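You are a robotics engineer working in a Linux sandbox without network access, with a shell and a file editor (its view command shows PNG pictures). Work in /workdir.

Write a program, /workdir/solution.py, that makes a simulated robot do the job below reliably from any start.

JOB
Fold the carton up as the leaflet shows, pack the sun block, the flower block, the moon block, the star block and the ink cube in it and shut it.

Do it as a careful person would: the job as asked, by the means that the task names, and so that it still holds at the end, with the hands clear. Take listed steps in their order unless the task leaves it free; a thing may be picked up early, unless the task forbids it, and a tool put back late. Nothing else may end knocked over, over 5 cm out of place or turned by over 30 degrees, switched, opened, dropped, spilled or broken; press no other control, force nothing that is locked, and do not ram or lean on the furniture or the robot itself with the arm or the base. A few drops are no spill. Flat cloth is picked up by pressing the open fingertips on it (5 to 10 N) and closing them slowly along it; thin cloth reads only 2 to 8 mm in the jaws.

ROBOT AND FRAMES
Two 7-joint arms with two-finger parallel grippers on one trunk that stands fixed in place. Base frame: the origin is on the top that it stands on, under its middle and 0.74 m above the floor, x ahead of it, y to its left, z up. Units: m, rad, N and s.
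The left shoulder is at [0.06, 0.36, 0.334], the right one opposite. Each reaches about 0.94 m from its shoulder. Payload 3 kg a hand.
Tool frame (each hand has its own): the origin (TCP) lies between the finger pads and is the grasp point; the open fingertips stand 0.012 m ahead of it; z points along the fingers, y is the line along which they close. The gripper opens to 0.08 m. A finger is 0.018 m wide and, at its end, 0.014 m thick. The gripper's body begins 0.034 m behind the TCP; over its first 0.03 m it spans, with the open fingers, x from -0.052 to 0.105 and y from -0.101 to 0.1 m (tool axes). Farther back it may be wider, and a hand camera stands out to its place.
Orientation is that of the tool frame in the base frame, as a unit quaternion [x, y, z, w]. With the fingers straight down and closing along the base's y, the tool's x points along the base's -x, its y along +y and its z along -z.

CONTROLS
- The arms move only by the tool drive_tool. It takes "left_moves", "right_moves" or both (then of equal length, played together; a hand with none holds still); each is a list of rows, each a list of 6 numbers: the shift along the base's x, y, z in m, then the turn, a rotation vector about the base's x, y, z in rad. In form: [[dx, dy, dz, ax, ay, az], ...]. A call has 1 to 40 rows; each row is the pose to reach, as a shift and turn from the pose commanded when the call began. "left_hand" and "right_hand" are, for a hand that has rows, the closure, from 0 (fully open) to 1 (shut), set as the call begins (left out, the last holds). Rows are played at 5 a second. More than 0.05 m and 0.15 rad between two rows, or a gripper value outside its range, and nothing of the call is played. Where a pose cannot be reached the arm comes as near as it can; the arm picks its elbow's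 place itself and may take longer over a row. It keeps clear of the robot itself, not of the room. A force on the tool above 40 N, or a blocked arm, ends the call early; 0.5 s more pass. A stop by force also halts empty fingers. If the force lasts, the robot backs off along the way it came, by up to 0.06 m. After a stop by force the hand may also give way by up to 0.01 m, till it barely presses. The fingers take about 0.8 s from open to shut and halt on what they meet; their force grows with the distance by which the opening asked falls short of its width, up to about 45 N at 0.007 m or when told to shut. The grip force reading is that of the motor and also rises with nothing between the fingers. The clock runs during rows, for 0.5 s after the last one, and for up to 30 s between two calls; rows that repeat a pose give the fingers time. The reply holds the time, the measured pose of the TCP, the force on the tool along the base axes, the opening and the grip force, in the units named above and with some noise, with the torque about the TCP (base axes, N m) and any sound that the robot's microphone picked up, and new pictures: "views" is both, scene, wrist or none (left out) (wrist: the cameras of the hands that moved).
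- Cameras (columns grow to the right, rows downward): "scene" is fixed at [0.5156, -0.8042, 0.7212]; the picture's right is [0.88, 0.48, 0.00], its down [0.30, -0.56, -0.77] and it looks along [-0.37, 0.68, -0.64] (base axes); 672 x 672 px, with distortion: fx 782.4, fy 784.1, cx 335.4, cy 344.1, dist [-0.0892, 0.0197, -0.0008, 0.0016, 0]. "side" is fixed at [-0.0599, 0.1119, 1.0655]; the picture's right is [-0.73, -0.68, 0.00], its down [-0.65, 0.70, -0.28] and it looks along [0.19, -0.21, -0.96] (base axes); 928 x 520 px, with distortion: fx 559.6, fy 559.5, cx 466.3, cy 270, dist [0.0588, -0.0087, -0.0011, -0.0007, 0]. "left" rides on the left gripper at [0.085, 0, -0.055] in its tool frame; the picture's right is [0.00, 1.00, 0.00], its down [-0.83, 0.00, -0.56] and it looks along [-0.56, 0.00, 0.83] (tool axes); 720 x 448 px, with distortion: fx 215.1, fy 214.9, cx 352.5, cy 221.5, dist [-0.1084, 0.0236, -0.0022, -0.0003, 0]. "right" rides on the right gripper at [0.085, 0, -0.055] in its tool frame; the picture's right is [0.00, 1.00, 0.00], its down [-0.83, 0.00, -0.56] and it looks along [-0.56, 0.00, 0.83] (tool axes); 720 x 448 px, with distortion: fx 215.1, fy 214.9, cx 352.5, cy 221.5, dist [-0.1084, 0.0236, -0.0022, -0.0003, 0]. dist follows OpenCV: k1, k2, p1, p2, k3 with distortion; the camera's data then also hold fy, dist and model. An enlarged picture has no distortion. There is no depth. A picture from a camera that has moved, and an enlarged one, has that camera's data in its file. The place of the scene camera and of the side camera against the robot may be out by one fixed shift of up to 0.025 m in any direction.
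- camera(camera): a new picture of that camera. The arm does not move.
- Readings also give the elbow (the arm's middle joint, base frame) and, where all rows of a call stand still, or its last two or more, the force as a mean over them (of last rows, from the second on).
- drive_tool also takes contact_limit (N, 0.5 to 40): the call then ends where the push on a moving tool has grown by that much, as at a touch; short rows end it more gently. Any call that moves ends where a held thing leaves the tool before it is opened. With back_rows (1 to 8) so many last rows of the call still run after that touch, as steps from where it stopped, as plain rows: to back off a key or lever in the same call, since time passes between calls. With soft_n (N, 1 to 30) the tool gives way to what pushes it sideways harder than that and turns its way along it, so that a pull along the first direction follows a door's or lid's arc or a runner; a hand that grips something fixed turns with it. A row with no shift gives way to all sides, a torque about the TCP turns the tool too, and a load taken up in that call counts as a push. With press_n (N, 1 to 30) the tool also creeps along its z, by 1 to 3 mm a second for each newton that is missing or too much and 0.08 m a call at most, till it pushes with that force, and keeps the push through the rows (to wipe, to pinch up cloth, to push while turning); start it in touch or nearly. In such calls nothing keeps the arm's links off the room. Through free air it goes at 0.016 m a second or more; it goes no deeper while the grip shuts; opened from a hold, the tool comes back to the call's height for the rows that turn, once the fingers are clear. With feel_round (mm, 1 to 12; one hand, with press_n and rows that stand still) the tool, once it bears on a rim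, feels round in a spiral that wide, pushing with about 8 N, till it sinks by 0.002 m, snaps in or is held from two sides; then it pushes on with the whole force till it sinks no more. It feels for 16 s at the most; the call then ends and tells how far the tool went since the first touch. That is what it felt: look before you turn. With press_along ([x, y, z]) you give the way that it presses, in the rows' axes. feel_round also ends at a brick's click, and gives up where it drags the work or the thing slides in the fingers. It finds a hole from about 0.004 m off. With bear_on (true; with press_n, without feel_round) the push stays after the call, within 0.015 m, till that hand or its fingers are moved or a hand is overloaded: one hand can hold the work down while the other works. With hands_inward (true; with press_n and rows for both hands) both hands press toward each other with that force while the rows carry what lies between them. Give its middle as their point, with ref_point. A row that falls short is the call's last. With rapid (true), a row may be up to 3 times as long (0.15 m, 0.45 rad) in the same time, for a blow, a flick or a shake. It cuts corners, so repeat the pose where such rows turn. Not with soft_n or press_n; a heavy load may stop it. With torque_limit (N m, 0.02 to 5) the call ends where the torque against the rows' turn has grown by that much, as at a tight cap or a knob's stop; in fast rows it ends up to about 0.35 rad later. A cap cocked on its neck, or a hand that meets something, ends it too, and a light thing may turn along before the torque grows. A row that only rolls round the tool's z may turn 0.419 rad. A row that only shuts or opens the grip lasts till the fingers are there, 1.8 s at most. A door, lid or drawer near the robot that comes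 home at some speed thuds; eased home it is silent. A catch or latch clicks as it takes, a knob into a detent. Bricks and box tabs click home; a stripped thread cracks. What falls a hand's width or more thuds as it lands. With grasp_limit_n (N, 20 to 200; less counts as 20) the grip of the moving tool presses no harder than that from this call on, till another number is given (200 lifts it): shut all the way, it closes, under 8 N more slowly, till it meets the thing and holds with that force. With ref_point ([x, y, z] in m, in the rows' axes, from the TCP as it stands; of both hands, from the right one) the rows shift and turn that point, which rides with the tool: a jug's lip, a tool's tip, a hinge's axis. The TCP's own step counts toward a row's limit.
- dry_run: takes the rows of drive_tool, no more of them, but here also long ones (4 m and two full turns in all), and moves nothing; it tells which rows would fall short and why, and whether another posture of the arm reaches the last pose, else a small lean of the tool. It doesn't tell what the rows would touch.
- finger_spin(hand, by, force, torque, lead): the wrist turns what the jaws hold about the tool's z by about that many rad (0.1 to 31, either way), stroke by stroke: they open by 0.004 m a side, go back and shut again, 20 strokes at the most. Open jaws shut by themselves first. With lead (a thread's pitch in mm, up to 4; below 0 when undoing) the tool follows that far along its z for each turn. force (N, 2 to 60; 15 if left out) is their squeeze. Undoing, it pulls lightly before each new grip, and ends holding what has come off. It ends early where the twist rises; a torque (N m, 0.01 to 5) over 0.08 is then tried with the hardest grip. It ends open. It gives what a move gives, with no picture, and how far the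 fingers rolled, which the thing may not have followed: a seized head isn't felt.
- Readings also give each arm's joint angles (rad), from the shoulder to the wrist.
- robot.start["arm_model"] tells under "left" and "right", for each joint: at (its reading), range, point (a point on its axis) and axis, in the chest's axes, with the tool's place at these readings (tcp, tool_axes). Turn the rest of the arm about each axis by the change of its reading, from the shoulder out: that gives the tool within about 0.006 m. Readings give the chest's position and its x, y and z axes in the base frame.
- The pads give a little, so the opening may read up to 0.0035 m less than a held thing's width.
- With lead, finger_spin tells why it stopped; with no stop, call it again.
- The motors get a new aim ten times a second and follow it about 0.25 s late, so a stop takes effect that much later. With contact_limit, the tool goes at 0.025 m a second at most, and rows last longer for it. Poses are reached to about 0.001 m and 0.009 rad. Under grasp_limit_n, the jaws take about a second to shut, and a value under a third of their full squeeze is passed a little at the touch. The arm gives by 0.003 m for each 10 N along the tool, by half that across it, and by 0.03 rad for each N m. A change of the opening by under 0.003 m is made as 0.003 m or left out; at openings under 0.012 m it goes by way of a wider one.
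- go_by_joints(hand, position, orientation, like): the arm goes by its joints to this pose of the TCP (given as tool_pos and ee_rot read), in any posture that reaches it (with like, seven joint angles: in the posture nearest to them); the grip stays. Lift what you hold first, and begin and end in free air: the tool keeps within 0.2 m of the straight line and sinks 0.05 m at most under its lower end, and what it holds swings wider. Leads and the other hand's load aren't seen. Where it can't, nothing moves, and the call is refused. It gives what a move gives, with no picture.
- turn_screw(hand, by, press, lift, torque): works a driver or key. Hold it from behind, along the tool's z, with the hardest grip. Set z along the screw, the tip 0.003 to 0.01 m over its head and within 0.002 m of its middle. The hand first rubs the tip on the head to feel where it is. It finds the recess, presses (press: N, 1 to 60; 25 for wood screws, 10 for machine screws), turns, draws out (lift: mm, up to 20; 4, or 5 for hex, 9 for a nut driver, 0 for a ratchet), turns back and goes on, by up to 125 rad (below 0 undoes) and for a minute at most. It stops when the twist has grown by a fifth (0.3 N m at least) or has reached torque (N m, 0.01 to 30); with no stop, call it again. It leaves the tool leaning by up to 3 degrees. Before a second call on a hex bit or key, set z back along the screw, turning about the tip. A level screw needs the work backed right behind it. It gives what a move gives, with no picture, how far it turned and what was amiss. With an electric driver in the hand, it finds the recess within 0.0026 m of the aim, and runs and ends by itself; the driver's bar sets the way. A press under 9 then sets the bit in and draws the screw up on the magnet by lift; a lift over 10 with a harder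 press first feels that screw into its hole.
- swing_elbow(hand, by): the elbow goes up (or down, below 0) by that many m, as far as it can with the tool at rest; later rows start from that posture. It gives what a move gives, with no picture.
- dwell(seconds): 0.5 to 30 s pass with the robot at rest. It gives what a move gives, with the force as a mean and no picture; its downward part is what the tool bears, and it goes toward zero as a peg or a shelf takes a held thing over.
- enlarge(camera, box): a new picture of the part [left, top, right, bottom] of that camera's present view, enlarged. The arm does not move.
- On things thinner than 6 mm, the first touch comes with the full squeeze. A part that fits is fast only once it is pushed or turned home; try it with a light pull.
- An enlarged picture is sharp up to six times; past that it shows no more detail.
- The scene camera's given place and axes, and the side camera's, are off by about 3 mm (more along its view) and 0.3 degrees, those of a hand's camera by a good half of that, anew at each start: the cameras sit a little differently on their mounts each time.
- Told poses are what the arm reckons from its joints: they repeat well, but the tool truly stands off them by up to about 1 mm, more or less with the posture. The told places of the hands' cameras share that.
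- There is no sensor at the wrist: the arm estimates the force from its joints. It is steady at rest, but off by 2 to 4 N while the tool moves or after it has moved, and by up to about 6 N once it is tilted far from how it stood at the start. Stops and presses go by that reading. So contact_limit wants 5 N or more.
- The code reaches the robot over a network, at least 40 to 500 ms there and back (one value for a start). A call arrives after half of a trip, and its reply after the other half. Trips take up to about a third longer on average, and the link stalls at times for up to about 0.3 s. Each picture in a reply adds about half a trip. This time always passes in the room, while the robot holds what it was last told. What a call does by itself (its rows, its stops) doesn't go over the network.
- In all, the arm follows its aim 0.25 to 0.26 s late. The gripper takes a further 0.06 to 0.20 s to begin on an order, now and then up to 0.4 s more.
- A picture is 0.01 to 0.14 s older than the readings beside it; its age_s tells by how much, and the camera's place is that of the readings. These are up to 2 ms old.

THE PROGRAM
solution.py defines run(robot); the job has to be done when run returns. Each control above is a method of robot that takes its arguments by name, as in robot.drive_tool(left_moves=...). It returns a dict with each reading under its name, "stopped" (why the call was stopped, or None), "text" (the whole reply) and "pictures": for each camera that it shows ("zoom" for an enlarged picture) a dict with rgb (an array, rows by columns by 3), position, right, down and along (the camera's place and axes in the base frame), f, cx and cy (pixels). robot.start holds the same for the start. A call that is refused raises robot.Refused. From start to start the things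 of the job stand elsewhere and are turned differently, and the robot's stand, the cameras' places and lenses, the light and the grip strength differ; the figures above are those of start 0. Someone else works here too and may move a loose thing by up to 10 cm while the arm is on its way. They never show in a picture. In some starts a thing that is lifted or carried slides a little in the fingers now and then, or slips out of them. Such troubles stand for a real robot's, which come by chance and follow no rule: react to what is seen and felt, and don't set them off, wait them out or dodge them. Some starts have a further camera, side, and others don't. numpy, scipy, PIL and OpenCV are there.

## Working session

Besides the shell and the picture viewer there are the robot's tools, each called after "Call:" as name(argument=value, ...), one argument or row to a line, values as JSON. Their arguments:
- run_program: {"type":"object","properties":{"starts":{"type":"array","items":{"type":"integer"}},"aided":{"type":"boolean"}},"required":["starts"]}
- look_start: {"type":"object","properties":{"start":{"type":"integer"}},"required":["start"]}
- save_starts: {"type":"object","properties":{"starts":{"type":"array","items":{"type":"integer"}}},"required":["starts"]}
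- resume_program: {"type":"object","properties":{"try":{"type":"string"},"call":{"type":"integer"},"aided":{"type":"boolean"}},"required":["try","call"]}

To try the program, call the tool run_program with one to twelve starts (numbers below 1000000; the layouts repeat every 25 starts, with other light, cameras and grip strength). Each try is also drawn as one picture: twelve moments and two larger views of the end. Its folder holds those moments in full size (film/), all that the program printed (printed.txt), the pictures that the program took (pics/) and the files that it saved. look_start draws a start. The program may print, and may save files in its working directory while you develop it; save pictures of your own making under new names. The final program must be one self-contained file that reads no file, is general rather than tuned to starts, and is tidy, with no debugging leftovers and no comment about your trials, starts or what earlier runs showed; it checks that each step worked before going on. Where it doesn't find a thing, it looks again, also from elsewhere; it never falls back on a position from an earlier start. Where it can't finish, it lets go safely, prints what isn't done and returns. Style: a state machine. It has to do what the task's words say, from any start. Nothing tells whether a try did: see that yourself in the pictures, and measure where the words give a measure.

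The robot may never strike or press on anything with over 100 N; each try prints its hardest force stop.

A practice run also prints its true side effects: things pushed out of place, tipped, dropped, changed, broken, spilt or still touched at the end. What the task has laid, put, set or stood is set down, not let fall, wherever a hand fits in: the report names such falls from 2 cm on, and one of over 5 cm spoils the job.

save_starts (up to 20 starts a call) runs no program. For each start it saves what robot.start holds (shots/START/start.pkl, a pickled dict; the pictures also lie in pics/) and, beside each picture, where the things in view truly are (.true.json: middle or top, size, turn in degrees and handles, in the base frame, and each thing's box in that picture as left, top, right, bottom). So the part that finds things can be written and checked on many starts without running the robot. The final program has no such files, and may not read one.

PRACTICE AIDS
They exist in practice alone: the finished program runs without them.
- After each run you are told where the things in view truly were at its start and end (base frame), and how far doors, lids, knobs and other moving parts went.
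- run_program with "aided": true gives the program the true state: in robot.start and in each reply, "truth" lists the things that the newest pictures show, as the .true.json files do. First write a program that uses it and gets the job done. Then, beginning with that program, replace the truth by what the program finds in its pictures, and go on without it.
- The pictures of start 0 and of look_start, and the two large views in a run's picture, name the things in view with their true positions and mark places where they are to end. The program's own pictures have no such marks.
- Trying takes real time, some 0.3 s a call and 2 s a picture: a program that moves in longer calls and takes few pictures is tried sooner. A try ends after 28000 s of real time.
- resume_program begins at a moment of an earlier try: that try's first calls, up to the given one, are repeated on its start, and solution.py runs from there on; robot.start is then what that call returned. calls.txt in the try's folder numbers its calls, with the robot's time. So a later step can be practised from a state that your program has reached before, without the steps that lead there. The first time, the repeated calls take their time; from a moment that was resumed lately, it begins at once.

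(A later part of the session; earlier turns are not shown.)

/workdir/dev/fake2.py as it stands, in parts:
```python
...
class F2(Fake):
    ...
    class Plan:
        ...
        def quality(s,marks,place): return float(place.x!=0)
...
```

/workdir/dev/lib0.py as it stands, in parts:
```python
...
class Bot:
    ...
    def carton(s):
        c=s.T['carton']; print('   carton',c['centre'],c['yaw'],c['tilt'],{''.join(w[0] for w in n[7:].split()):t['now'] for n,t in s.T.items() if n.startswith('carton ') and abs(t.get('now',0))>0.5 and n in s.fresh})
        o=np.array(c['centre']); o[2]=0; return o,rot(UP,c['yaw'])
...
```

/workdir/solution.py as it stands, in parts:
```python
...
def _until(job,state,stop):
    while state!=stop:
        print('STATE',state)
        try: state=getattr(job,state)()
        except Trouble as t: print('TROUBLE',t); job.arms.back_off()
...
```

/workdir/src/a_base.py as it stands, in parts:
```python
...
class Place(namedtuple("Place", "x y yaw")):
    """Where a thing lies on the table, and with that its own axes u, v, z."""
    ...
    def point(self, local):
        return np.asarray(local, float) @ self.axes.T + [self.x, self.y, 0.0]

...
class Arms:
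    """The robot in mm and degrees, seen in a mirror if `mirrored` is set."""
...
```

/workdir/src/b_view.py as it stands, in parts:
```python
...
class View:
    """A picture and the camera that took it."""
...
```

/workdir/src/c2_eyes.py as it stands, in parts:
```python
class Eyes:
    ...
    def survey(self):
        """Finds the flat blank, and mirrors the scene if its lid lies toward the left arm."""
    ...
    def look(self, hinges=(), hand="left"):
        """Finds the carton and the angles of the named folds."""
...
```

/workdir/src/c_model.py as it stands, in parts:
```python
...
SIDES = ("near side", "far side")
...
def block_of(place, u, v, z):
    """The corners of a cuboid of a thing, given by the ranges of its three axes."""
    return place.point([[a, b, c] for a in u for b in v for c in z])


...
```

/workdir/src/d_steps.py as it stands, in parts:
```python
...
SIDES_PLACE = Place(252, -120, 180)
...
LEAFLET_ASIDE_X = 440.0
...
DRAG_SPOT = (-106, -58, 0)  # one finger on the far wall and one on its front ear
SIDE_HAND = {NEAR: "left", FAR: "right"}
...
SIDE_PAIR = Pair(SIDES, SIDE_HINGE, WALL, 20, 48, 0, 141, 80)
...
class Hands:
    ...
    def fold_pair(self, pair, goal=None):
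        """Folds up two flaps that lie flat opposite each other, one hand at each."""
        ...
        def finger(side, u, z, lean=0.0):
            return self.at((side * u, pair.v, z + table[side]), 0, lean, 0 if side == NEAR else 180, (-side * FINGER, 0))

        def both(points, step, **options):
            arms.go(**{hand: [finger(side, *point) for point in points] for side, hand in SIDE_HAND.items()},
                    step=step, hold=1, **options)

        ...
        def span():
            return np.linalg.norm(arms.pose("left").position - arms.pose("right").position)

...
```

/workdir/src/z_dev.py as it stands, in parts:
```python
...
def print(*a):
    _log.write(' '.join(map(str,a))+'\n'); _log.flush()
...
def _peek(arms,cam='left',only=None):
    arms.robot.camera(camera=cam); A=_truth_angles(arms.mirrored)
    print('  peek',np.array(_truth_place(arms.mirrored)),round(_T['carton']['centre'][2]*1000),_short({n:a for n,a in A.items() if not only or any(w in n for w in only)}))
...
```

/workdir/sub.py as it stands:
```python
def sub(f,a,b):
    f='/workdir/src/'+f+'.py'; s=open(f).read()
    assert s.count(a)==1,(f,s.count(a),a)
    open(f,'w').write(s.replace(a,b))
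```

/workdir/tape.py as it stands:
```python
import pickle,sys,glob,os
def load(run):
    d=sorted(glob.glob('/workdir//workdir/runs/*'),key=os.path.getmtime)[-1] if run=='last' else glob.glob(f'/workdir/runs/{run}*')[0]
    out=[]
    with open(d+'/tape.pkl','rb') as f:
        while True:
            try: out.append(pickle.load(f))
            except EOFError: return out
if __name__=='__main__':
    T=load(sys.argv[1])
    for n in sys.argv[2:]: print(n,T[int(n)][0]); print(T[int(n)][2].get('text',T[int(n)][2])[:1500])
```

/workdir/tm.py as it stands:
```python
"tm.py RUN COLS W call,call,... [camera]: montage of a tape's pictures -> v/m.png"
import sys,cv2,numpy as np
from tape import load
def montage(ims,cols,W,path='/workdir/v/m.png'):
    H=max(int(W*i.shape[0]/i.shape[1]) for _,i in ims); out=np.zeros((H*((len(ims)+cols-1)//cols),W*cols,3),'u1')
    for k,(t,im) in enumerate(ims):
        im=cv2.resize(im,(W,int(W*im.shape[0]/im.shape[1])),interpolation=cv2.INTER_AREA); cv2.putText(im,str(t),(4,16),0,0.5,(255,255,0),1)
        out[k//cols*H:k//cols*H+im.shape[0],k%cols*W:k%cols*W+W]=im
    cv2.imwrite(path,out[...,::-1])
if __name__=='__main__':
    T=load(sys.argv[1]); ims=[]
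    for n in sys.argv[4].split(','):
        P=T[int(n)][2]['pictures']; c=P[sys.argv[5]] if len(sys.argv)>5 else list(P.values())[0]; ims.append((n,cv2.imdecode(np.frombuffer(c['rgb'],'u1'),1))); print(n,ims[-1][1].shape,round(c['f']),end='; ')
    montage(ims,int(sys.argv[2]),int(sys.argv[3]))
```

```bash
cd /workdir; for r in 086_start251 086_start274; do ./lg $r 1 20; done; cat > dev/m1.py <<'E'
import sys; sys.path.insert(0,'/workdir')
import cv2,numpy as np
from tape import load
from tm import montage
ims=[]
for r in ('086_start251','086_start274','086_start299','085_start228'):
    T=load(r)
    for n in (6,7):
        c=list(T[n][2]['pictures'].values())[0]; ims.append((r[4:]+f' {n}',cv2.imdecode(np.frombuffer(c['rgb'],'u1'),1)))
    for n in range(8,14):
        if T[n][0]=='camera':
            c=list(T[n][2]['pictures'].values())[0]; ims.append((r[4:]+f' {n}',cv2.imdecode(np.frombuffer(c['rgb'],'u1'),1))); break
montage(ims,3,480)
E
python3 dev/m1.py
```

```text
/workdir/runs/086_start251
#1 drive l=470,54,400 F=0,1,-2 op=80 r=470,-504,400 F=-2,-1,-0 op=80
#2 camer
#3 camer
#4 go_by r=350,-480,400 F=-1,-1,-1 op=80
#5 go_by l=250,0,400 F=2,-1,-1 op=80
#6 enlar
#7 enlar
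#8 go_by l=350,480,400 F=-2,-1,-1 op=80
  see [ 143.6 -151.9  184. ] q=0.00  | err [-0.4 -0.9 -0. ] 
#9 go_by l=350,480,329 F=-1,1,-0 op=80
#10 go_by r=440,130,420 F=0,0,-0 op=80
#11 camer
#12 drive r=470,190,440 F=-2,-1,-1 op=80
#13 camer
  leaflet [305.8 146.8   0.7]
/workdir/runs/086_start274
#1 drive l=470,59,400 F=1,-2,1 op=80 r=470,-469,400 F=-4,-2,2 op=80
#2 camer
#3 camer
#4 go_by r=350,-480,400 F=-2,-2,1 op=80
#5 go_by l=249,-0,400 F=1,-2,-0 op=80
#6 enlar
#7 enlar
#8 go_by l=350,480,400 F=-1,-1,1 op=80
  see [ 169.  -130.9  164.5] q=0.00  | err [ 0.  -0.9 -0.5] 
#9 go_by l=350,480,330 F=0,-1,2 op=80
#10 go_by r=440,130,419 F=-4,-1,0 op=80
#11 camer
#12 drive r=470,190,440 F=-1,-0,1 op=80
#13 camer
#14 drive r=480,110,489 F=-2,-3,1 op=80
#15 camer
  leaflet None
```

View /workdir/v/m.png

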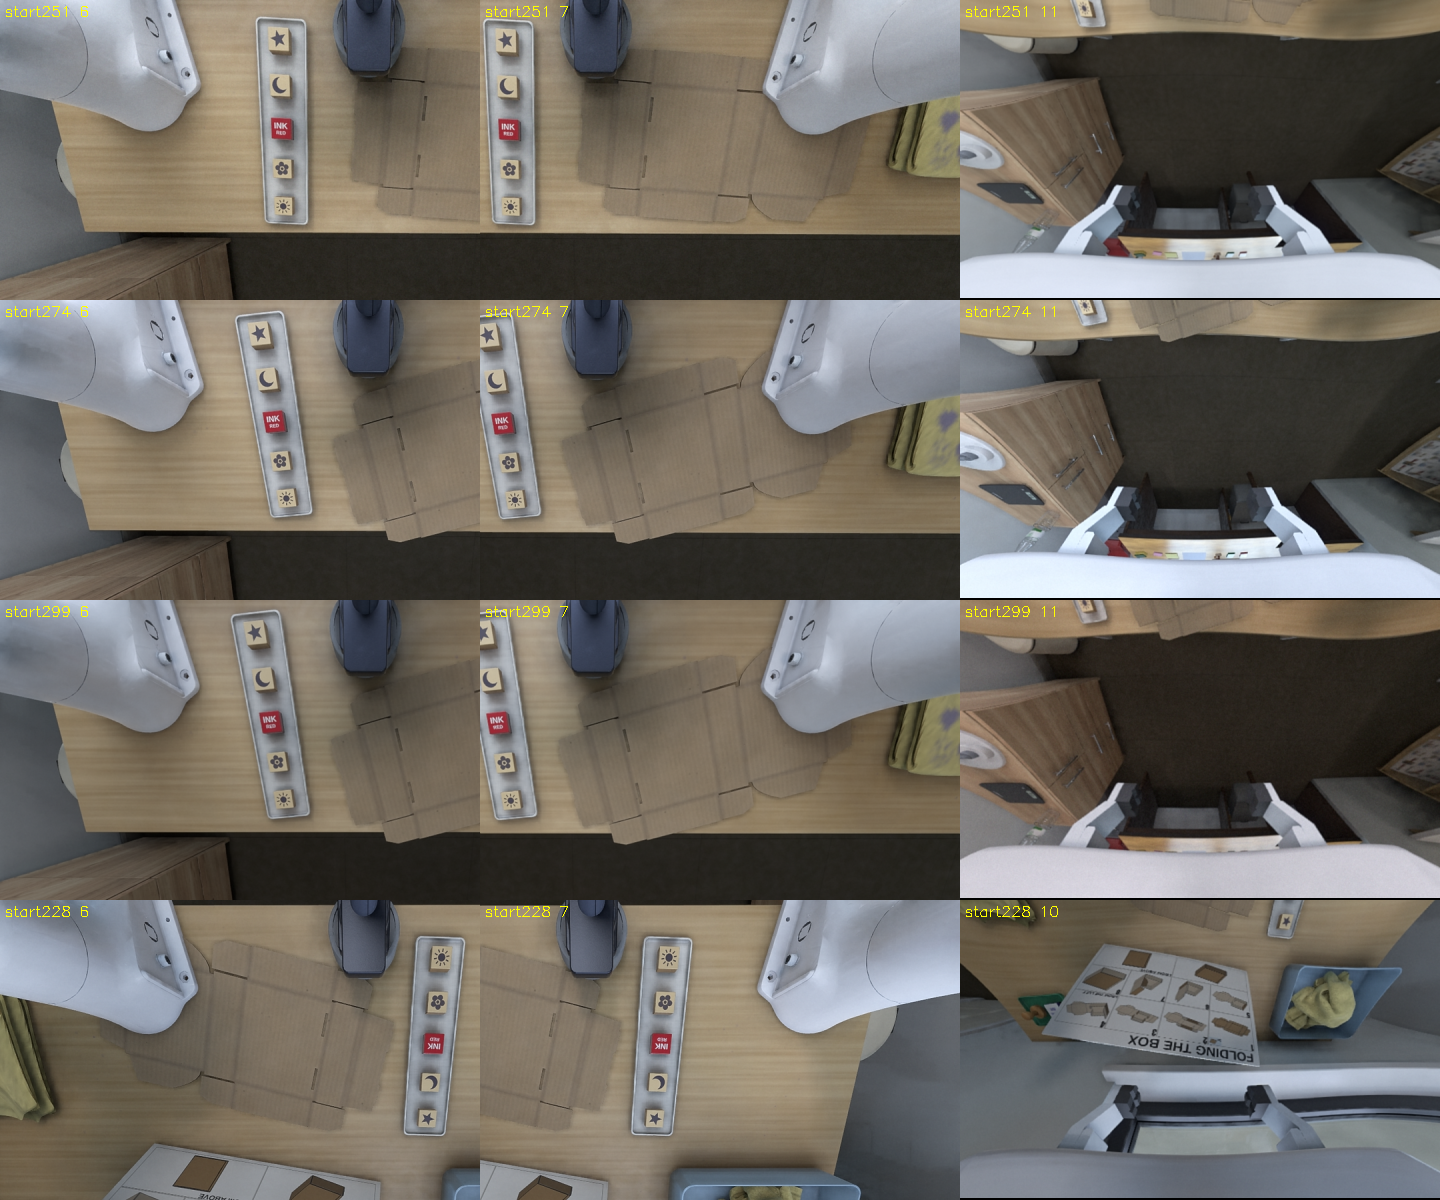

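```bash
cd /workdir; cat > dev/m2.py <<'E'
import sys,glob,os; sys.path.insert(0,'/workdir')
import cv2,numpy as np
from tape import load
import pickle
g={}; exec(''.join(open(f'/workdir/src/{n}.py').read() for n in ('a_base','b_view','c_model')),g); globals().update(g)
def first(run,n):
    out=[]
    with open(run+'/tape.pkl','rb') as f:
        for _ in range(n): out.append(pickle.load(f))
    return out
for r in sorted(glob.glob('/workdir/runs/08[356]_*')):
    T=first(r,9); res=[]
    ns=[n for n in range(9) if T[n][0]=='enlarge'][:2]
    for n,side in zip(ns,(-1,1)):
        c=dict(list(T[n][2]['pictures'].values())[0]); c['rgb']=cv2.imdecode(np.frombuffer(c['rgb'],'u1'),1)
        area = block_of(Place(190, side * 190, 0), (-230, 230), (-320, 320), (0,))
        plan=Plan(View(c),area)
        step=np.abs(np.median((plan.light[:,:-6]-plan.light[:,6:])*plan.seen[:,3:-3],axis=0))
        x=np.arange(len(step))+3+plan.corner[0]
        k=np.argmax(step); res.append((round(step[k],2),x[k], round((step*x)[max(0,k-6):k+7].sum()/step[max(0,k-6):k+7].sum(),1)))
    print(os.path.basename(r),res)
E
python3 dev/m2.py
```

```text
083_start200 [(np.float32(0.06), np.float64(351.0), np.float64(350.8)), (np.float32(0.25), np.float64(404.0), np.float64(404.4))]
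083_start202 [(np.float32(0.06), np.float64(214.0), np.float64(213.6)), (np.float32(0.38), np.float64(401.0), np.float64(401.2))]
083_start204 [(np.float32(0.49), np.float64(327.0), np.float64(326.1)), (np.float32(0.4), np.float64(400.0), np.float64(400.2))]
083_start205 [(np.float32(0.1), np.float64(409.0), np.float64(409.1)), (np.float32(0.23), np.float64(410.0), np.float64(409.9))]
083_start206 [(np.float32(0.08), np.float64(329.0), np.float64(329.6)), (np.float32(0.23), np.float64(403.0), np.float64(403.6))]
083_start209 [(np.float32(0.03), np.float64(272.0), np.float64(272.7)), (np.float32(0.08), np.float64(407.0), np.float64(406.7))]
083_start210 [(np.float32(0.05), np.float64(367.0), np.float64(366.5)), (np.float32(0.08), np.float64(379.0), np.float64(380.5))]
083_start211 [(np.float32(0.06), np.float64(277.0), np.float64(277.2)), (np.float32(0.23), np.float64(403.0), np.float64(403.9))]
083_start212 [(np.float32(0.06), np.float64(409.0), np.float64(409.1)), (np.float32(0.15), np.float64(404.0), np.float64(404.1))]
083_start213 [(np.float32(0.3), np.float64(318.0), np.float64(318.7)), (np.float32(0.21), np.float64(402.0), np.float64(402.2))]
083_start218 [(np.float32(0.04), np.float64(303.0), np.float64(303.0)), (np.float32(0.09), np.float64(362.0), np.float64(362.4))]
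083_start223 [(np.float32(0.08), np.float64(352.0), np.float64(351.7)), (np.float32(0.23), np.float64(369.0), np.float64(369.0))]
085_start204 [(np.float32(0.46), np.float64(327.0), np.float64(326.4)), (np.float32(0.34), np.float64(400.0), np.float64(400.2))]
085_start218 [(np.float32(0.04), np.float64(304.0), np.float64(303.5)), (np.float32(0.09), np.float64(362.0), np.float64(362.7))]
085_start228 [(np.float32(0.04), np.float64(325.0), np.float64(325.2)), (np.float32(0.34), np.float64(404.0), np.float64(404.8))]
085_start232 [(np.float32(0.08), np.float64(310.0), np.float64(310.2)), (np.float32(0.09), np.float64(402.0), np.float64(401.9))]
085_start239 [(np.float32(0.07), np.float64(412.0), np.float64(411.3)), (np.float32(0.07), np.float64(363.0), np.float64(363.9))]
085_start240 [(np.float32(0.06), np.float64(412.0), np.float64(411.3)), (np.float32(0.07), np.float64(414.0), np.float64(412.7))]
085_start241 [(np.float32(0.06), np.float64(220.0), np.float64(219.4)), (np.float32(0.12), np.float64(364.0), np.float64(363.8))]
085_start242 [(np.float32(0.03), np.float64(326.0), np.float64(326.1)), (np.float32(0.21), np.float64(405.0), np.float64(405.7))]
085_start244 [(np.float32(0.09), np.float64(415.0), np.float64(412.2)), (np.float32(0.11), np.float64(410.0), np.float64(409.7))]
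085_start245 [(np.float32(0.07), np.float64(406.0), np.float64(406.9)), (np.float32(0.18), np.float64(408.0), np.float64(407.3))]
085_start246 [(np.float32(0.04), np.float64(286.0), np.float64(285.5)), (np.float32(0.1), np.float64(363.0), np.float64(363.5))]
085_start247 [(np.float32(0.03), np.float64(350.0), np.float64(350.3)), (np.float32(0.31), np.float64(399.0), np.float64(399.5))]
086_start251 [(np.float32(1.42), np.float64(300.0), np.float64(301.3)), (np.float32(1.25), np.float64(301.0), np.float64(302.3))]
086_start274 [(np.float32(1.42), np.float64(301.0), np.float64(302.5)), (np.float32(1.22), np.float64(301.0), np.float64(302.3))]
086_start276 [(np.float32(1.4), np.float64(298.0), np.float64(299.7)), (np.float32(1.28), np.float64(299.0), np.float64(299.6))]
086_start299 [(np.float32(1.42), np.float64(302.0), np.float64(303.3)), (np.float32(1.25), np.float64(301.0), np.float64(302.5))]
```

```bash
cd /workdir; cp -r src bak/src_0910; python3 - <<'E'
from sub import sub
sub('c2_eyes','''        """Finds the flat blank, and mirrors the scene if its lid lies toward the left arm."""''',
'''        """Finds the flat blank, mirrors the scene if its lid lies toward the left arm, and returns how far the table reaches."""''')
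sub('c2_eyes','''            found = []
            for side in (-1, 1):''','''            found, ends = [], []
            for side in (-1, 1):''')
sub('c2_eyes','''                found.append((plan.quality(marks, place), place))
''','''                found.append((plan.quality(marks, place), place))
                ends.append(table_end(plan))
''')
sub('c2_eyes','''180 - carton.place.yaw)

    def leaflet''','''180 - carton.place.yaw)
        return max(ends)

    def leaflet''')
sub('c_model','''TRAY_MARKS = outline''','''def table_end(plan):
    """The x at which one sharp step in brightness runs right across a plan; infinite if the table goes on."""
    step = np.abs(np.median((plan.light[:, :-6] - plan.light[:, 6:]) * plan.seen[:, 3:-3], axis=0))
    step[:int(200 - plan.corner[0])] = 0
    return plan.corner[0] + step.argmax() + 3 if step.max() > 0.8 else np.inf


TRAY_MARKS = outline''')
sub('e_job','''        self.eyes.survey()
        return "clear_leaflet"
''','''        self.hands.table_end = self.eyes.survey()
        return "clear_leaflet" if self.hands.table_end > LEAFLET_ASIDE_X else "clear_tray"
''')
sub('d_steps','''        self.carton = carton

    def at(''','''        self.carton = carton
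        self.table_end = np.inf

    def at(''')
sub('d_steps','''        start, end = now.point(DRAG_SPOT), goal.point(DRAG_SPOT)
''','''        spot = max(-106, goal.x - self.table_end + 18), -58, 0
        start, end = now.point(spot), goal.point(spot)
''')
sub('d_steps','np.negative(DRAG_SPOT)','np.negative(spot)')
sub('d_steps','''DRAG_SPOT = (-106, -58, 0)  # one finger on the far wall and one on its front ear
''','')
E
./lg 085_start228 | sed -n '/fold_sides/,/fold_ears/p'; n=$(./lg 085_start228 | grep 'STATE fold_sides' | head -1 | cut -d' ' -f1 | tr -d '#'); ./lg 085_start228 $n $((n+34)); cat > dev/x1.py <<'E'
def experiment(job):
    import os; print(os.getcwd())
    _until(job,'survey','fold_sides'); print('table',job.hands.table_end)
    job.eyes.look(SIDES)
    go=Arms.go
    def g(self,*a,**k):
        r=go(self,*a,**k); _peek(self,'scene',['side']); return r
    Arms.go=g
    job.hands.fold_pair(SIDE_PAIR,SIDES_PLACE)
E
./my dev/x1.py
```

```text
#43 STATE fold_sides
#44   see [ 252.2 -124.2  181. ] q=0.42 fs=13 | err [ 1.2 -1.2  0. ] fs:-0
#76   see [ 252.5 -120.5  180.2] q=0.51 ns=81 fs=81 | err [-0.5 -1.5  0.2] 
#76 STATE fold_ears
/workdir/runs/085_start228
#43 enlar
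  see [ 252.  -123.9  181. ] q=0.40  | err [ 1.  -0.9  0. ] 
STATE fold_sides
#44 enlar
  see [ 252.2 -124.2  181. ] q=0.42 fs=13 | err [ 1.2 -1.2  0. ] fs:-0
#45 go_by l=128,-146,140 F=0,0,0 op=80
#46 drive l=128,-146,138 F=0,1,1 op=48
#47 go_by r=397,-141,140 F=0,-1,0 op=18
#48 drive r=397,-141,138 F=0,0,-0 op=48
#49 drive l=107,-147,17 F=0,-1,0 op=48 r=398,-142,17 F=-0,0,0 op=48
#50 drive l=107,-147,12 F=-0,-0,3 op=48 r=398,-142,12 F=-0,0,4 op=48
#51 drive l=114,-146,18 F=-4,0,-0 op=48 r=391,-142,19 F=5,1,-1 op=48
#52 drive l=113,-140,18 F=-5,-0,-0 op=48 r=391,-140,20 F=5,2,-0 op=48
#53 drive l=113,-140,26 F=-6,2,-1 op=48 r=391,-139,27 F=6,1,1 op=48
#54 drive l=113,-140,26 F=-14,2,-2 op=48 r=391,-140,28 F=14,0,1 op=48
#55 drive l=113,-139,26 F=-17,2,-2 op=48 r=390,-140,29 F=18,0,0 op=48
#56 drive l=115,-140,26 F=-18,2,-0 op=48 r=388,-140,30 F=20,-1,2 op=48
#57 dwell
#58 drive l=109,-140,13 F=-1,1,-1 op=48 r=395,-140,14 F=0,1,1 op=48
#59 drive l=123,-140,39 F=-16,3,5 op=48 r=379,-140,42 F=11,0,4 op=48
#60 dwell
#61 drive l=115,-140,18 F=0,1,-0 op=48 r=390,-140,18 F=0,-0,0 op=48
#62 drive r=343,-140,51 F=3,0,1 op=48
#63 drive r=318,-140,38 F=2,1,6 op=48
#64 dwell
#65 drive r=357,-140,52 F=-0,0,0 op=48
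#66 drive r=350,-140,17 F=0,-0,-1 op=48
#67 drive l=160,-140,51 F=-3,1,2 op=48
#68 drive l=187,-141,37 F=-3,2,4 op=48
#69 dwell
#70 drive l=147,-140,51 F=1,1,1 op=48
#71 drive l=143,-140,92 F=-0,0,-1 op=48 r=364,-140,90 F=0,0,-0 op=48
STATE fold_sides
#72 drive r=363,-141,140 F=-0,1,-0 op=48
#73 go_by r=350,-480,330 F=0,1,-0 op=48
#74 drive l=142,-140,140 F=1,0,-1 op=48
#75 go_by l=276,-150,260 F=0,1,-0 op=48
#76 enlar
  see [ 252.5 -120.5  180.2] q=0.51 ns=81 fs=81 | err [-0.5 -1.5  0.2] 
STATE fold_ears
#77 enlar
ok
```

Call:
run_program(
  starts=[251,274],
  aided=true,
)

```text
start 251: the program ran to its end; ended at 192 s after 98 calls; force stops 0; side effects: order tray was pushed out of place; picture: runs/087_start251/film.png
truly, at the start (base frame, m): carton middle [0.144, 0.151, 0.002], turned -4.0 degrees; sun block middle [0.251, -0.142, 0.014], turned 88.0 degrees; carton inside top [0.144, 0.153, 0.003], turned -4.0 degrees; flower block middle [0.19, -0.14, 0.014], turned 88.0 degrees; moon block middle [0.068, -0.134, 0.014], turned 88.0 degrees; star block middle [0.007, -0.132, 0.014], turned 88.0 degrees; ink cube middle [0.129, -0.137, 0.014], turned 88.0 degrees; desk fan vanes middle [0.65, -0.733, 0.325], turned to 0.0 degrees (shut 0.0, open 180.0); desk fan speed dial middle [0.65, -0.705, 0.107], turned to 0.0 degrees (shut 0.0, open 120.0); desk fan middle [0.65, -0.775, 0.26], turned 180.0 degrees; carton right front ear middle [0.243, 0.047, 0.002], turned to -0.0 degrees (shut 90.0, open 0.0); carton right side middle [0.25, 0.144, 0.002], turned to -0.0 degrees (shut 90.0, open 0.0); carton right back ear middle [0.256, 0.24, 0.002], turned to 0.0 degrees (shut 90.0, open 0.0)
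truly, at the end (base frame, m): carton middle [0.213, 0.122, 0.002], turned 0.0 degrees; sun block middle [0.315, -0.212, 0.014], turned 90.0 degrees; carton inside top [0.213, 0.124, 0.003], turned 0.0 degrees; flower block middle [0.254, -0.211, 0.014], turned 90.0 degrees; moon block middle [0.132, -0.211, 0.014], turned 90.0 degrees; star block middle [0.071, -0.211, 0.014], turned 90.0 degrees; ink cube middle [0.193, -0.211, 0.014], turned 90.0 degrees; carton right side middle [0.319, 0.121, 0.008], turned to 14.3 degrees (shut 90.0, open 0.0); carton left side middle [0.107, 0.122, 0.002], turned to 0.0 degrees (shut 90.0, open 0.0); carton right back ear middle [0.319, 0.217, 0.008], turned to 0.0 degrees (shut 90.0, open 0.0); carton left back ear middle [0.108, 0.218, 0.002], turned to 0.1 degrees (shut 90.0, open 0.0); carton back wall middle [0.214, 0.218, 0.002], turned to 0.0 degrees (shut 90.0, open 0.0); carton right front ear middle [0.318, 0.024, 0.008], turned to 0.0 degrees (shut 90.0, open 0.0); carton left front ear middle [0.107, 0.025, 0.002], turned to 0.0 degrees (shut 90.0, open 0.0); carton front wall middle [0.213, 0.026, 0.002], turned to 0.0 degrees (shut 90.0, open 0.0); carton wall top middle [0.213, -0.002, 0.002], turned to 0.4 degrees (shut 90.0, open 0.0)
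truly, parts that move: desk fan vanes turns from 0 (shut) to 180 (open) degrees: 0 at the start, 0 to 0 on the way, 0 at the end; desk fan speed dial turns from 0 (shut) to 120 (open) degrees: 0 at the start, 0 to 0 on the way, 0 at the end; carton right front ear turns from 90 (shut) to 0 (open) degrees: -0 at the start, -0 to -0 on the way, 0 at the end; carton right side turns from 90 (shut) to 0 (open) degrees: -0 at the start, -0 to 72.5 on the way, 14.3 at the end; carton right back ear turns from 90 (shut) to 0 (open) degrees: 0 at the start, 0 to 0.1 on the way, 0 at the end; carton inner wall turns from 90 (shut) to 0 (open) degrees: 0 at the start, 0 to 0 on the way, -0 at the end; carton wall top turns from 90 (shut) to 0 (open) degrees: -0 at the start, -0 to 0.4 on the way, 0.4 at the end; carton front wall turns from 90 (shut) to 0 (open) degrees: -0 at the start, -0 to 0.1 on the way, 0 at the end

start 274: the program ran to its end; ended at 178 s after 88 calls; force stops 0; side effects: order tray was pushed out of place; picture: runs/087_start274/film.png
truly, at the start (base frame, m): carton middle [0.169, 0.13, 0.002], turned 15.0 degrees; sun block middle [0.24, -0.138, 0.014], turned 96.0 degrees; carton inside top [0.169, 0.132, 0.003], turned 15.0 degrees; flower block middle [0.179, -0.144, 0.014], turned 96.0 degrees; moon block middle [0.058, -0.155, 0.014], turned 96.0 degrees; star block middle [-0.003, -0.161, 0.014], turned 96.0 degrees; ink cube middle [0.119, -0.15, 0.014], turned 96.0 degrees; desk fan vanes middle [0.65, -0.733, 0.325], turned to 0.0 degrees (shut 0.0, open 180.0); desk fan speed dial middle [0.65, -0.705, 0.107], turned to 0.0 degrees (shut 0.0, open 120.0); desk fan middle [0.65, -0.775, 0.26], turned 180.0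 degrees; carton right front ear middle [0.297, 0.064, 0.002], turned to -0.0 degrees (shut 90.0, open 0.0); carton right side middle [0.272, 0.158, 0.002], turned to 0.0 degrees (shut 90.0, open 0.0)
truly, at the end (base frame, m): carton middle [0.253, 0.12, 0.002], turned 0.0 degrees; sun block middle [0.312, -0.212, 0.014], turned 90.0 degrees; carton inside top [0.253, 0.121, 0.003], turned 0.0 degrees; flower block middle [0.251, -0.212, 0.014], turned 90.0 degrees; moon block middle [0.129, -0.212, 0.014], turned 90.0 degrees; star block middle [0.068, -0.212, 0.014], turned 90.0 degrees; ink cube middle [0.19, -0.212, 0.014], turned 90.0 degrees; carton right side middle [0.338, 0.12, 0.026], turned to 81.2 degrees (shut 90.0, open 0.0); carton left side middle [0.167, 0.12, 0.026], turned to 79.5 degrees (shut 90.0, open 0.0); carton right back ear middle [0.339, 0.215, 0.026], turned to -1.1 degrees (shut 90.0, open 0.0); carton left back ear middle [0.167, 0.215, 0.026], turned to -0.0 degrees (shut 90.0, open 0.0); carton right front ear middle [0.339, 0.022, 0.026], turned to -1.1 degrees (shut 90.0, open 0.0); carton left front ear middle [0.167, 0.022, 0.026], turned to -0.1 degrees (shut 90.0, open 0.0); carton back wall middle [0.253, 0.216, 0.002], turned to -0.0 degrees (shut 90.0, open 0.0); carton front wall middle [0.253, 0.023, 0.002], turned to 0.0 degrees (shut 90.0, open 0.0); carton right lid wing middle [0.349, 0.31, 0.002], turned to 0.0 degrees (shut 90.0, open 0.0)
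truly, parts that move: desk fan vanes turns from 0 (shut) to 180 (open) degrees: 0 at the start, 0 to 0 on the way, 0 at the end; desk fan speed dial turns from 0 (shut) to 120 (open) degrees: 0 at the start, 0 to 0 on the way, 0 at the end; carton right front ear turns from 90 (shut) to 0 (open) degrees: -0 at the start, -3.1 to -0 on the way, -1.1 at the end; carton right side turns from 90 (shut) to 0 (open) degrees: 0 at the start, 0 to 136.8 on the way, 81.2 at the end; carton inner wall turns from 90 (shut) to 0 (open) degrees: 0 at the start, 0 to 0 on the way, 0 at the end; carton wall top turns from 90 (shut) to 0 (open) degrees: -0 at the start, -0 to 0.5 on the way, 0.4 at the end; carton front wall turns from 90 (shut) to 0 (open) degrees: -0 at the start, -0 to -0 on the way, 0 at the end; carton left front ear turns from 90 (shut) to 0 (open) degrees: -0 at the start, -0.1 to -0 on the way, -0.1 at the end
```

```bash
cd /workdir; for r in 087_start251 087_start274; do head -3 runs/$r/log.txt | grep -v '^#'; sed -n '/^table/,$p' runs/$r/log.txt | grep -v 'camer$' | paste -sd' ' | sed 's/ #/\n#/g' | cut -c1-170; done; ./lg 087_start251 | head -30
```

```text
/workdir/runs/087_start251
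STATE survey
table 300.0
#50 enlar   see [ 254.3 -120.4  180.1] q=0.47  | err [-0.7  0.6  0.1] 
#51 go_by r=130,140,140 F=-0,0,1 op=80
#52 drive r=130,140,138 F=-0,0,1 op=48   peek [ 255. -121.  180.] 2 
#54 go_by l=399,140,140 F=-1,0,0 op=80
#55 drive l=399,140,138 F=-0,0,1 op=48   peek [ 255. -121.  180.] 2 
#57 drive l=400,140,17 F=-0,-1,2 op=48 r=109,141,17 F=-1,-1,1 op=48   peek [ 255. -121.  180.] 2 
#59 drive l=400,140,12 F=-2,0,1 op=48 r=108,141,12 F=-2,-1,2 op=48   peek [ 255. -121.  180.] 2 
#61 drive l=393,140,18 F=0,-1,-3 op=48 r=116,140,18 F=-4,-2,1 op=48   peek [ 254. -122.  180.] 7 
#63 drive l=391,140,19 F=2,-1,-2 op=48 r=114,140,18 F=-4,-1,-0 op=48   peek [ 252. -121.  180.] 8 
#65 drive l=390,140,26 F=3,0,-2 op=48 r=114,140,26 F=-4,-1,-1 op=48   peek [ 252. -122.  180.] 15 
#67 drive l=390,140,27 F=11,-0,-0 op=48 r=113,140,26 F=-12,-1,-0 op=48   peek [ 251. -121.  180.] 15 
#69 drive l=390,140,28 F=14,2,-0 op=48 r=114,139,25 F=-16,-2,-1 op=48   peek [ 251. -121.  180.] 13 fs=3 ns=4
#71 drive l=388,140,28 F=15,0,1 op=48 r=116,140,25 F=-18,-2,-0 op=48   peek [ 252. -121.  180.] 2 fs=20 ns=14
#73 dwell
#74 drive l=395,140,12 F=-2,-1,0 op=48 r=109,140,13 F=-1,-2,0 op=48   peek [ 252. -121.  180.] 2 fs=8
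#76 drive l=378,140,39 F=5,1,3 op=48 r=126,140,37 F=-7,-1,0 op=48   peek [ 264. -121.  180.] 7 fs=72
#78 dwell
#79 drive l=389,140,18 F=-2,0,0 op=48 r=115,140,17 F=-0,-1,-0 op=48   peek [ 256. -122.  180.] 2 fs=39
#81 drive l=343,140,50 F=-0,-0,0 op=48   peek [ 235. -122.  180.] 2 fs=38
#83 drive l=317,140,35 F=0,2,1 op=48   peek [ 235. -122.  180.] 2 fs=38
#85 dwell
#86 drive l=357,140,50 F=-2,-0,0 op=48   peek [ 235. -122.  180.] 2 fs=38
#88 drive l=350,140,16 F=1,2,1 op=48   peek [ 214. -122.  180.] 2 fs=3
#90 drive r=161,140,50 F=0,-1,1 op=48   peek [ 214. -122.  180.] 3 fs=3
#92 drive r=187,140,36 F=-0,-0,1 op=48   peek [ 214. -122.  180.] 3 fs=3
#94 dwell
#95 drive r=146,140,51 F=-0,-1,-1 op=48   peek [ 214. -122.  180.] 3 fs=3
#97 drive l=364,140,90 F=-1,0,-1 op=48 r=142,140,91 F=0,-1,0 op=48   peek [ 213. -122.  180.] 2 fs=14
/workdir/runs/087_start274
STATE survey
table 305.0
#40 enlar   see [ 248.5 -115.5  179.1] q=0.41  | err [-0.5 -0.5  0.1] 
#41 go_by r=124,134,140 F=-2,-2,2 op=80
#42 drive r=124,134,138 F=-2,-1,1 op=48   peek [ 249. -115.  179.] 2 
#44 go_by l=392,137,140 F=2,0,2 op=18
#45 drive l=392,137,138 F=1,-0,0 op=48   peek [ 249. -115.  179.] 2 
#47 drive l=394,138,17 F=1,-2,0 op=48 r=102,133,17 F=-3,-1,1 op=48   peek [ 249. -115.  179.] 2 
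#49 drive l=394,138,11 F=2,-1,1 op=48 r=102,133,12 F=-1,-0,3 op=48   peek [ 249. -115.  179.] 2 
#51 drive l=387,137,18 F=6,-0,1 op=48 r=109,133,18 F=-8,1,-1 op=48   peek [ 248. -115.  179.] 7 
#53 drive l=391,140,18 F=7,-0,1 op=48 r=113,140,18 F=-8,-1,1 op=48   peek [ 251. -120.  180.] 7 
#55 drive l=390,140,26 F=6,-1,-0 op=48 r=113,140,26 F=-7,-2,-2 op=48   peek [ 251. -120.  180.] 15 
#57 drive l=390,140,27 F=14,-0,-0 op=48 r=113,140,26 F=-15,-1,-2 op=48   peek [ 252. -120.  180.] 15 
#59 drive l=390,140,27 F=19,-0,0 op=48 r=113,140,26 F=-19,-3,-2 op=48   peek [ 251. -120.  180.] 11 fs=6 ns=7
#61 drive l=388,140,28 F=18,-1,1 op=48 r=115,140,26 F=-19,-1,1 op=48   peek [ 252. -120.  180.] 2 fs=20 ns=16
#63 dwell
#64 drive l=395,140,12 F=0,-1,0 op=48 r=109,140,13 F=-4,-1,-1 op=48   peek [ 252. -120.  180.] 2 fs=8 ns=4
#66 drive l=379,140,40 F=13,0,6 op=48 r=123,140,39 F=-18,-3,7 op=48   peek [ 253. -120.  180.] 2 fs=44 ns=37
#68 dwell
#69 drive l=390,140,17 F=2,-1,0 op=48 r=114,140,17 F=-2,-1,-1 op=48   peek [ 252. -120.  180.] 2 fs=23 ns=18
#71 drive l=343,140,50 F=4,-1,0 op=48   peek [ 250. -120.  180.] 2 fs=89 ns=19
#73 drive l=319,140,37 F=4,0,5 op=48   peek [ 250. -120.  180.] 2 fs=136 ns=19
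#75 dwell
#76 drive l=358,140,50 F=0,-0,0 op=48   peek [ 252. -120.  180.] 2 fs=81 ns=18
#78 drive l=350,140,16 F=2,-1,0 op=48   peek [ 252. -120.  180.] 2 fs=81 ns=18
#80 drive r=160,140,51 F=-4,-3,2 op=48   peek [ 257. -120.  180.] 2 fs=92 ns=84
#82 drive r=186,141,37 F=-3,-1,3 op=48   peek [ 256. -120.  180.] 2 fs=92 ns=134
#84 dwell
#85 drive r=147,140,52 F=-3,-2,0 op=48   peek [ 253. -120.  180.] 2 fs=81 ns=80
#87 drive l=363,140,89 F=2,-2,0 op=48 r=142,140,91 F=-2,-0,3 op=48   peek [ 253. -120.  180.] 2 fs=81 ns=80
/workdir/runs/087_start251
#0 /workdir/runs/087_start251
#0 STATE survey
#8   see [ 143.6 -151.   184. ] q=0.00  | err [-0.4  0.  -0. ] 
#8 STATE clear_tray
#11   tray [129.5 134.    2.6] err [ 0.5 -3.   0.6] 5
#20   tray [193.  207.    0.3] err [ 0.  -4.   0.3] 5
#20 STATE place_blank
#23   see [ 143.4 -150.8  184. ] q=0.34  | err [-0.6  0.2  0. ] 
#27 drive r=242,65,17 F=-2,-2,1 op=80 STOP stopped in row 25 (right hand): the force on the tool changed by as much as was asked; the commanded pose now lies on th
#31   see [ 209.3 -124.3  178.5] q=0.42  | err [-1.7  0.7  0.5] 
#39   see [ 246.9 -111.3  179.3] q=0.44  | err [-1.1  1.7  0.3] 
#49   see [ 254.3 -120.2  180.1] q=0.47  | err [-0.7  0.8  0.1] 
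#49 table 300.0
#50   see [ 254.3 -120.4  180.1] q=0.47  | err [-0.7  0.6  0.1] 
#53   peek [ 255. -121.  180.] 2 
#56   peek [ 255. -121.  180.] 2 
#58   peek [ 255. -121.  180.] 2 
#60   peek [ 255. -121.  180.] 2 
#62   peek [ 254. -122.  180.] 7 
#64   peek [ 252. -121.  180.] 8 
#66   peek [ 252. -122.  180.] 15 
#68   peek [ 251. -121.  180.] 15 
#70   peek [ 251. -121.  180.] 13 fs=3 ns=4
#72   peek [ 252. -121.  180.] 2 fs=20 ns=14
#75   peek [ 252. -121.  180.] 2 fs=8
#77   peek [ 264. -121.  180.] 7 fs=72
#80   peek [ 256. -122.  180.] 2 fs=39
#82   peek [ 235. -122.  180.] 2 fs=38
#84   peek [ 235. -122.  180.] 2 fs=38
```

```bash
cd /workdir; cat > dev/m3.py <<'E'
import glob,re,os
for r in sorted(glob.glob('/workdir/runs/085_*')):
    L=open(r+'/log.txt').read().split('\n'); out=[]
    for st in ('fold_sides','fold_wings'):
        i=L.index('STATE '+st); d=[k for k in range(i,len(L)) if 'dwell' in L[k]][:2]
        t=[k for k in range(i,d[0]) if ' l=' in L[k] and ' r=' in L[k]][1]
        z=lambda k:[int(x) for x in re.findall(r'[lr]=-?\d+,-?\d+,(-?\d+)',L[k])]; f=lambda k:[int(x) for x in re.findall(r'F=(-?\d+)',L[k])]
        out.append(f'{st[5:]} table{z(t)} n={d[0]-t} p1{z(d[0]-1)}{f(d[0]-1)} p2{z(d[1]-1)}{f(d[1]-1)}')
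    print(os.path.basename(r)[-3:],*out)
E
python3 dev/m3.py
```

```text
204 sides table[12, 12] n=7 p1[26, 29][-18, 17] p2[40, 42][-15, 11] wings table[12, 12] n=7 p1[26, 30][-19, 19] p2[33, 34][-9, 9]
218 sides table[13, 12] n=7 p1[27, 29][-17, 17] p2[40, 42][-14, 10] wings table[13, 12] n=7 p1[27, 30][-21, 18] p2[34, 34][-12, 10]
228 sides table[12, 12] n=7 p1[26, 30][-18, 20] p2[39, 42][-16, 11] wings table[12, 13] n=7 p1[27, 30][-20, 19] p2[34, 35][-10, 9]
232 sides table[12, 12] n=7 p1[26, 29][-18, 18] p2[40, 42][-17, 14] wings table[12, 12] n=7 p1[26, 30][-21, 21] p2[33, 34][-11, 9]
239 sides table[12, 13] n=7 p1[27, 30][-18, 18] p2[40, 41][-14, 12] wings table[12, 13] n=7 p1[26, 30][-21, 17] p2[33, 35][-9, 10]
240 sides table[13, 12] n=7 p1[26, 29][-19, 18] p2[40, 42][-17, 12] wings table[12, 12] n=7 p1[26, 30][-21, 21] p2[33, 35][-11, 10]
241 sides table[12, 12] n=7 p1[26, 29][-17, 17] p2[40, 42][-13, 11] wings table[12, 12] n=7 p1[27, 30][-20, 18] p2[33, 35][-11, 8]
242 sides table[12, 12] n=7 p1[26, 29][-17, 17] p2[39, 42][-13, 12] wings table[12, 12] n=7 p1[27, 31][-23, 21] p2[33, 34][-10, 10]
244 sides table[11, 12] n=8 p1[25, 30][-20, 21] p2[39, 42][-14, 10] wings table[11, 12] n=7 p1[26, 30][-20, 18] p2[32, 34][-11, 9]
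245 sides table[12, 12] n=7 p1[26, 30][-18, 15] p2[40, 43][-18, 14] wings table[12, 13] n=7 p1[27, 31][-21, 19] p2[33, 35][-12, 9]
246 sides table[12, 12] n=7 p1[27, 29][-15, 16] p2[40, 42][-14, 14] wings table[12, 12] n=7 p1[25, 31][-19, 21] p2[33, 35][-10, 10]
247 sides table[12, 13] n=7 p1[26, 30][-18, 17] p2[40, 42][-16, 10] wings table[14, 13] n=6 p1[28, 29][-16, 15] p2[35, 36][-12, 10]
```

```bash
cd /workdir; python3 - <<'E'
from sub import sub
sub('d_steps','''        def both(points, step, **options):
            arms.go(**{hand: [finger(side, *point) for point in points] for side, hand in SIDE_HAND.items()},
                    step=step, hold=1, **options)
''','''        def both(points, step, lead=0.0, **options):
            """Under load the far arm yields upward and the near one downward, which `lead` makes up for."""
            arms.go(**{hand: [finger(side, u, z + side * lead * min(1, z / 10), lean) for u, z, lean in points]
                       for side, hand in SIDE_HAND.items()}, step=step, hold=1, **options)
''')
sub('d_steps','''both([(edge + 6, 35), (edge + 6, 4)], 20)''','''both([(edge + 6, 35, 0), (edge + 6, 4, 0)], 20)''')
sub('d_steps','''both([(edge + 6, -2)], 1,''','''both([(edge + 6, -2, 0)], 1,''')
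sub('d_steps','''both([(edge - 2, 14, -3)], 3)''','''both([(edge - 2, _H, -3)], 3, _B)''')
sub('d_steps','''both([(edge - bite, 14, -3)], 2)
            if flat - span() > 4:''','''both([(edge - bite, _H, -3)], 2, _B)
            if flat - span() > _S:''')
sub('d_steps','''(45, 5, 2))], 3)''','''(45, 5, 2))], 3, _B2)''')
E
cat > dev/x1.py <<'E'
import os
_N=int(os.getcwd()[-3:]); _H,_B,_S,_B2=[(14.25,1.75,4,1),(15.75,1.75,5.3,1.25),(15.5,2.5,5,1.75)][(_N+1)//25%3]
def experiment(job):
    _until(job,'survey','fold_sides'); print('table',job.hands.table_end,_H,_B,_S,_B2)
    job.eyes.look(SIDES)
    wait=Arms.wait; go=Arms.go; st=[0]
    def w(self,s):
        _peek(self,'scene',['side']); wait(self,s); st[0]=1
    def g(self,*a,**k):
        r=go(self,*a,**k)
        if st[0]: _peek(self,'scene',['side']); st[0]=0
        return r
    Arms.wait=w; Arms.go=g
    job.hands.fold_pair(SIDE_PAIR,SIDES_PLACE)
E
./my dev/x1.py
```

```text
ok
```

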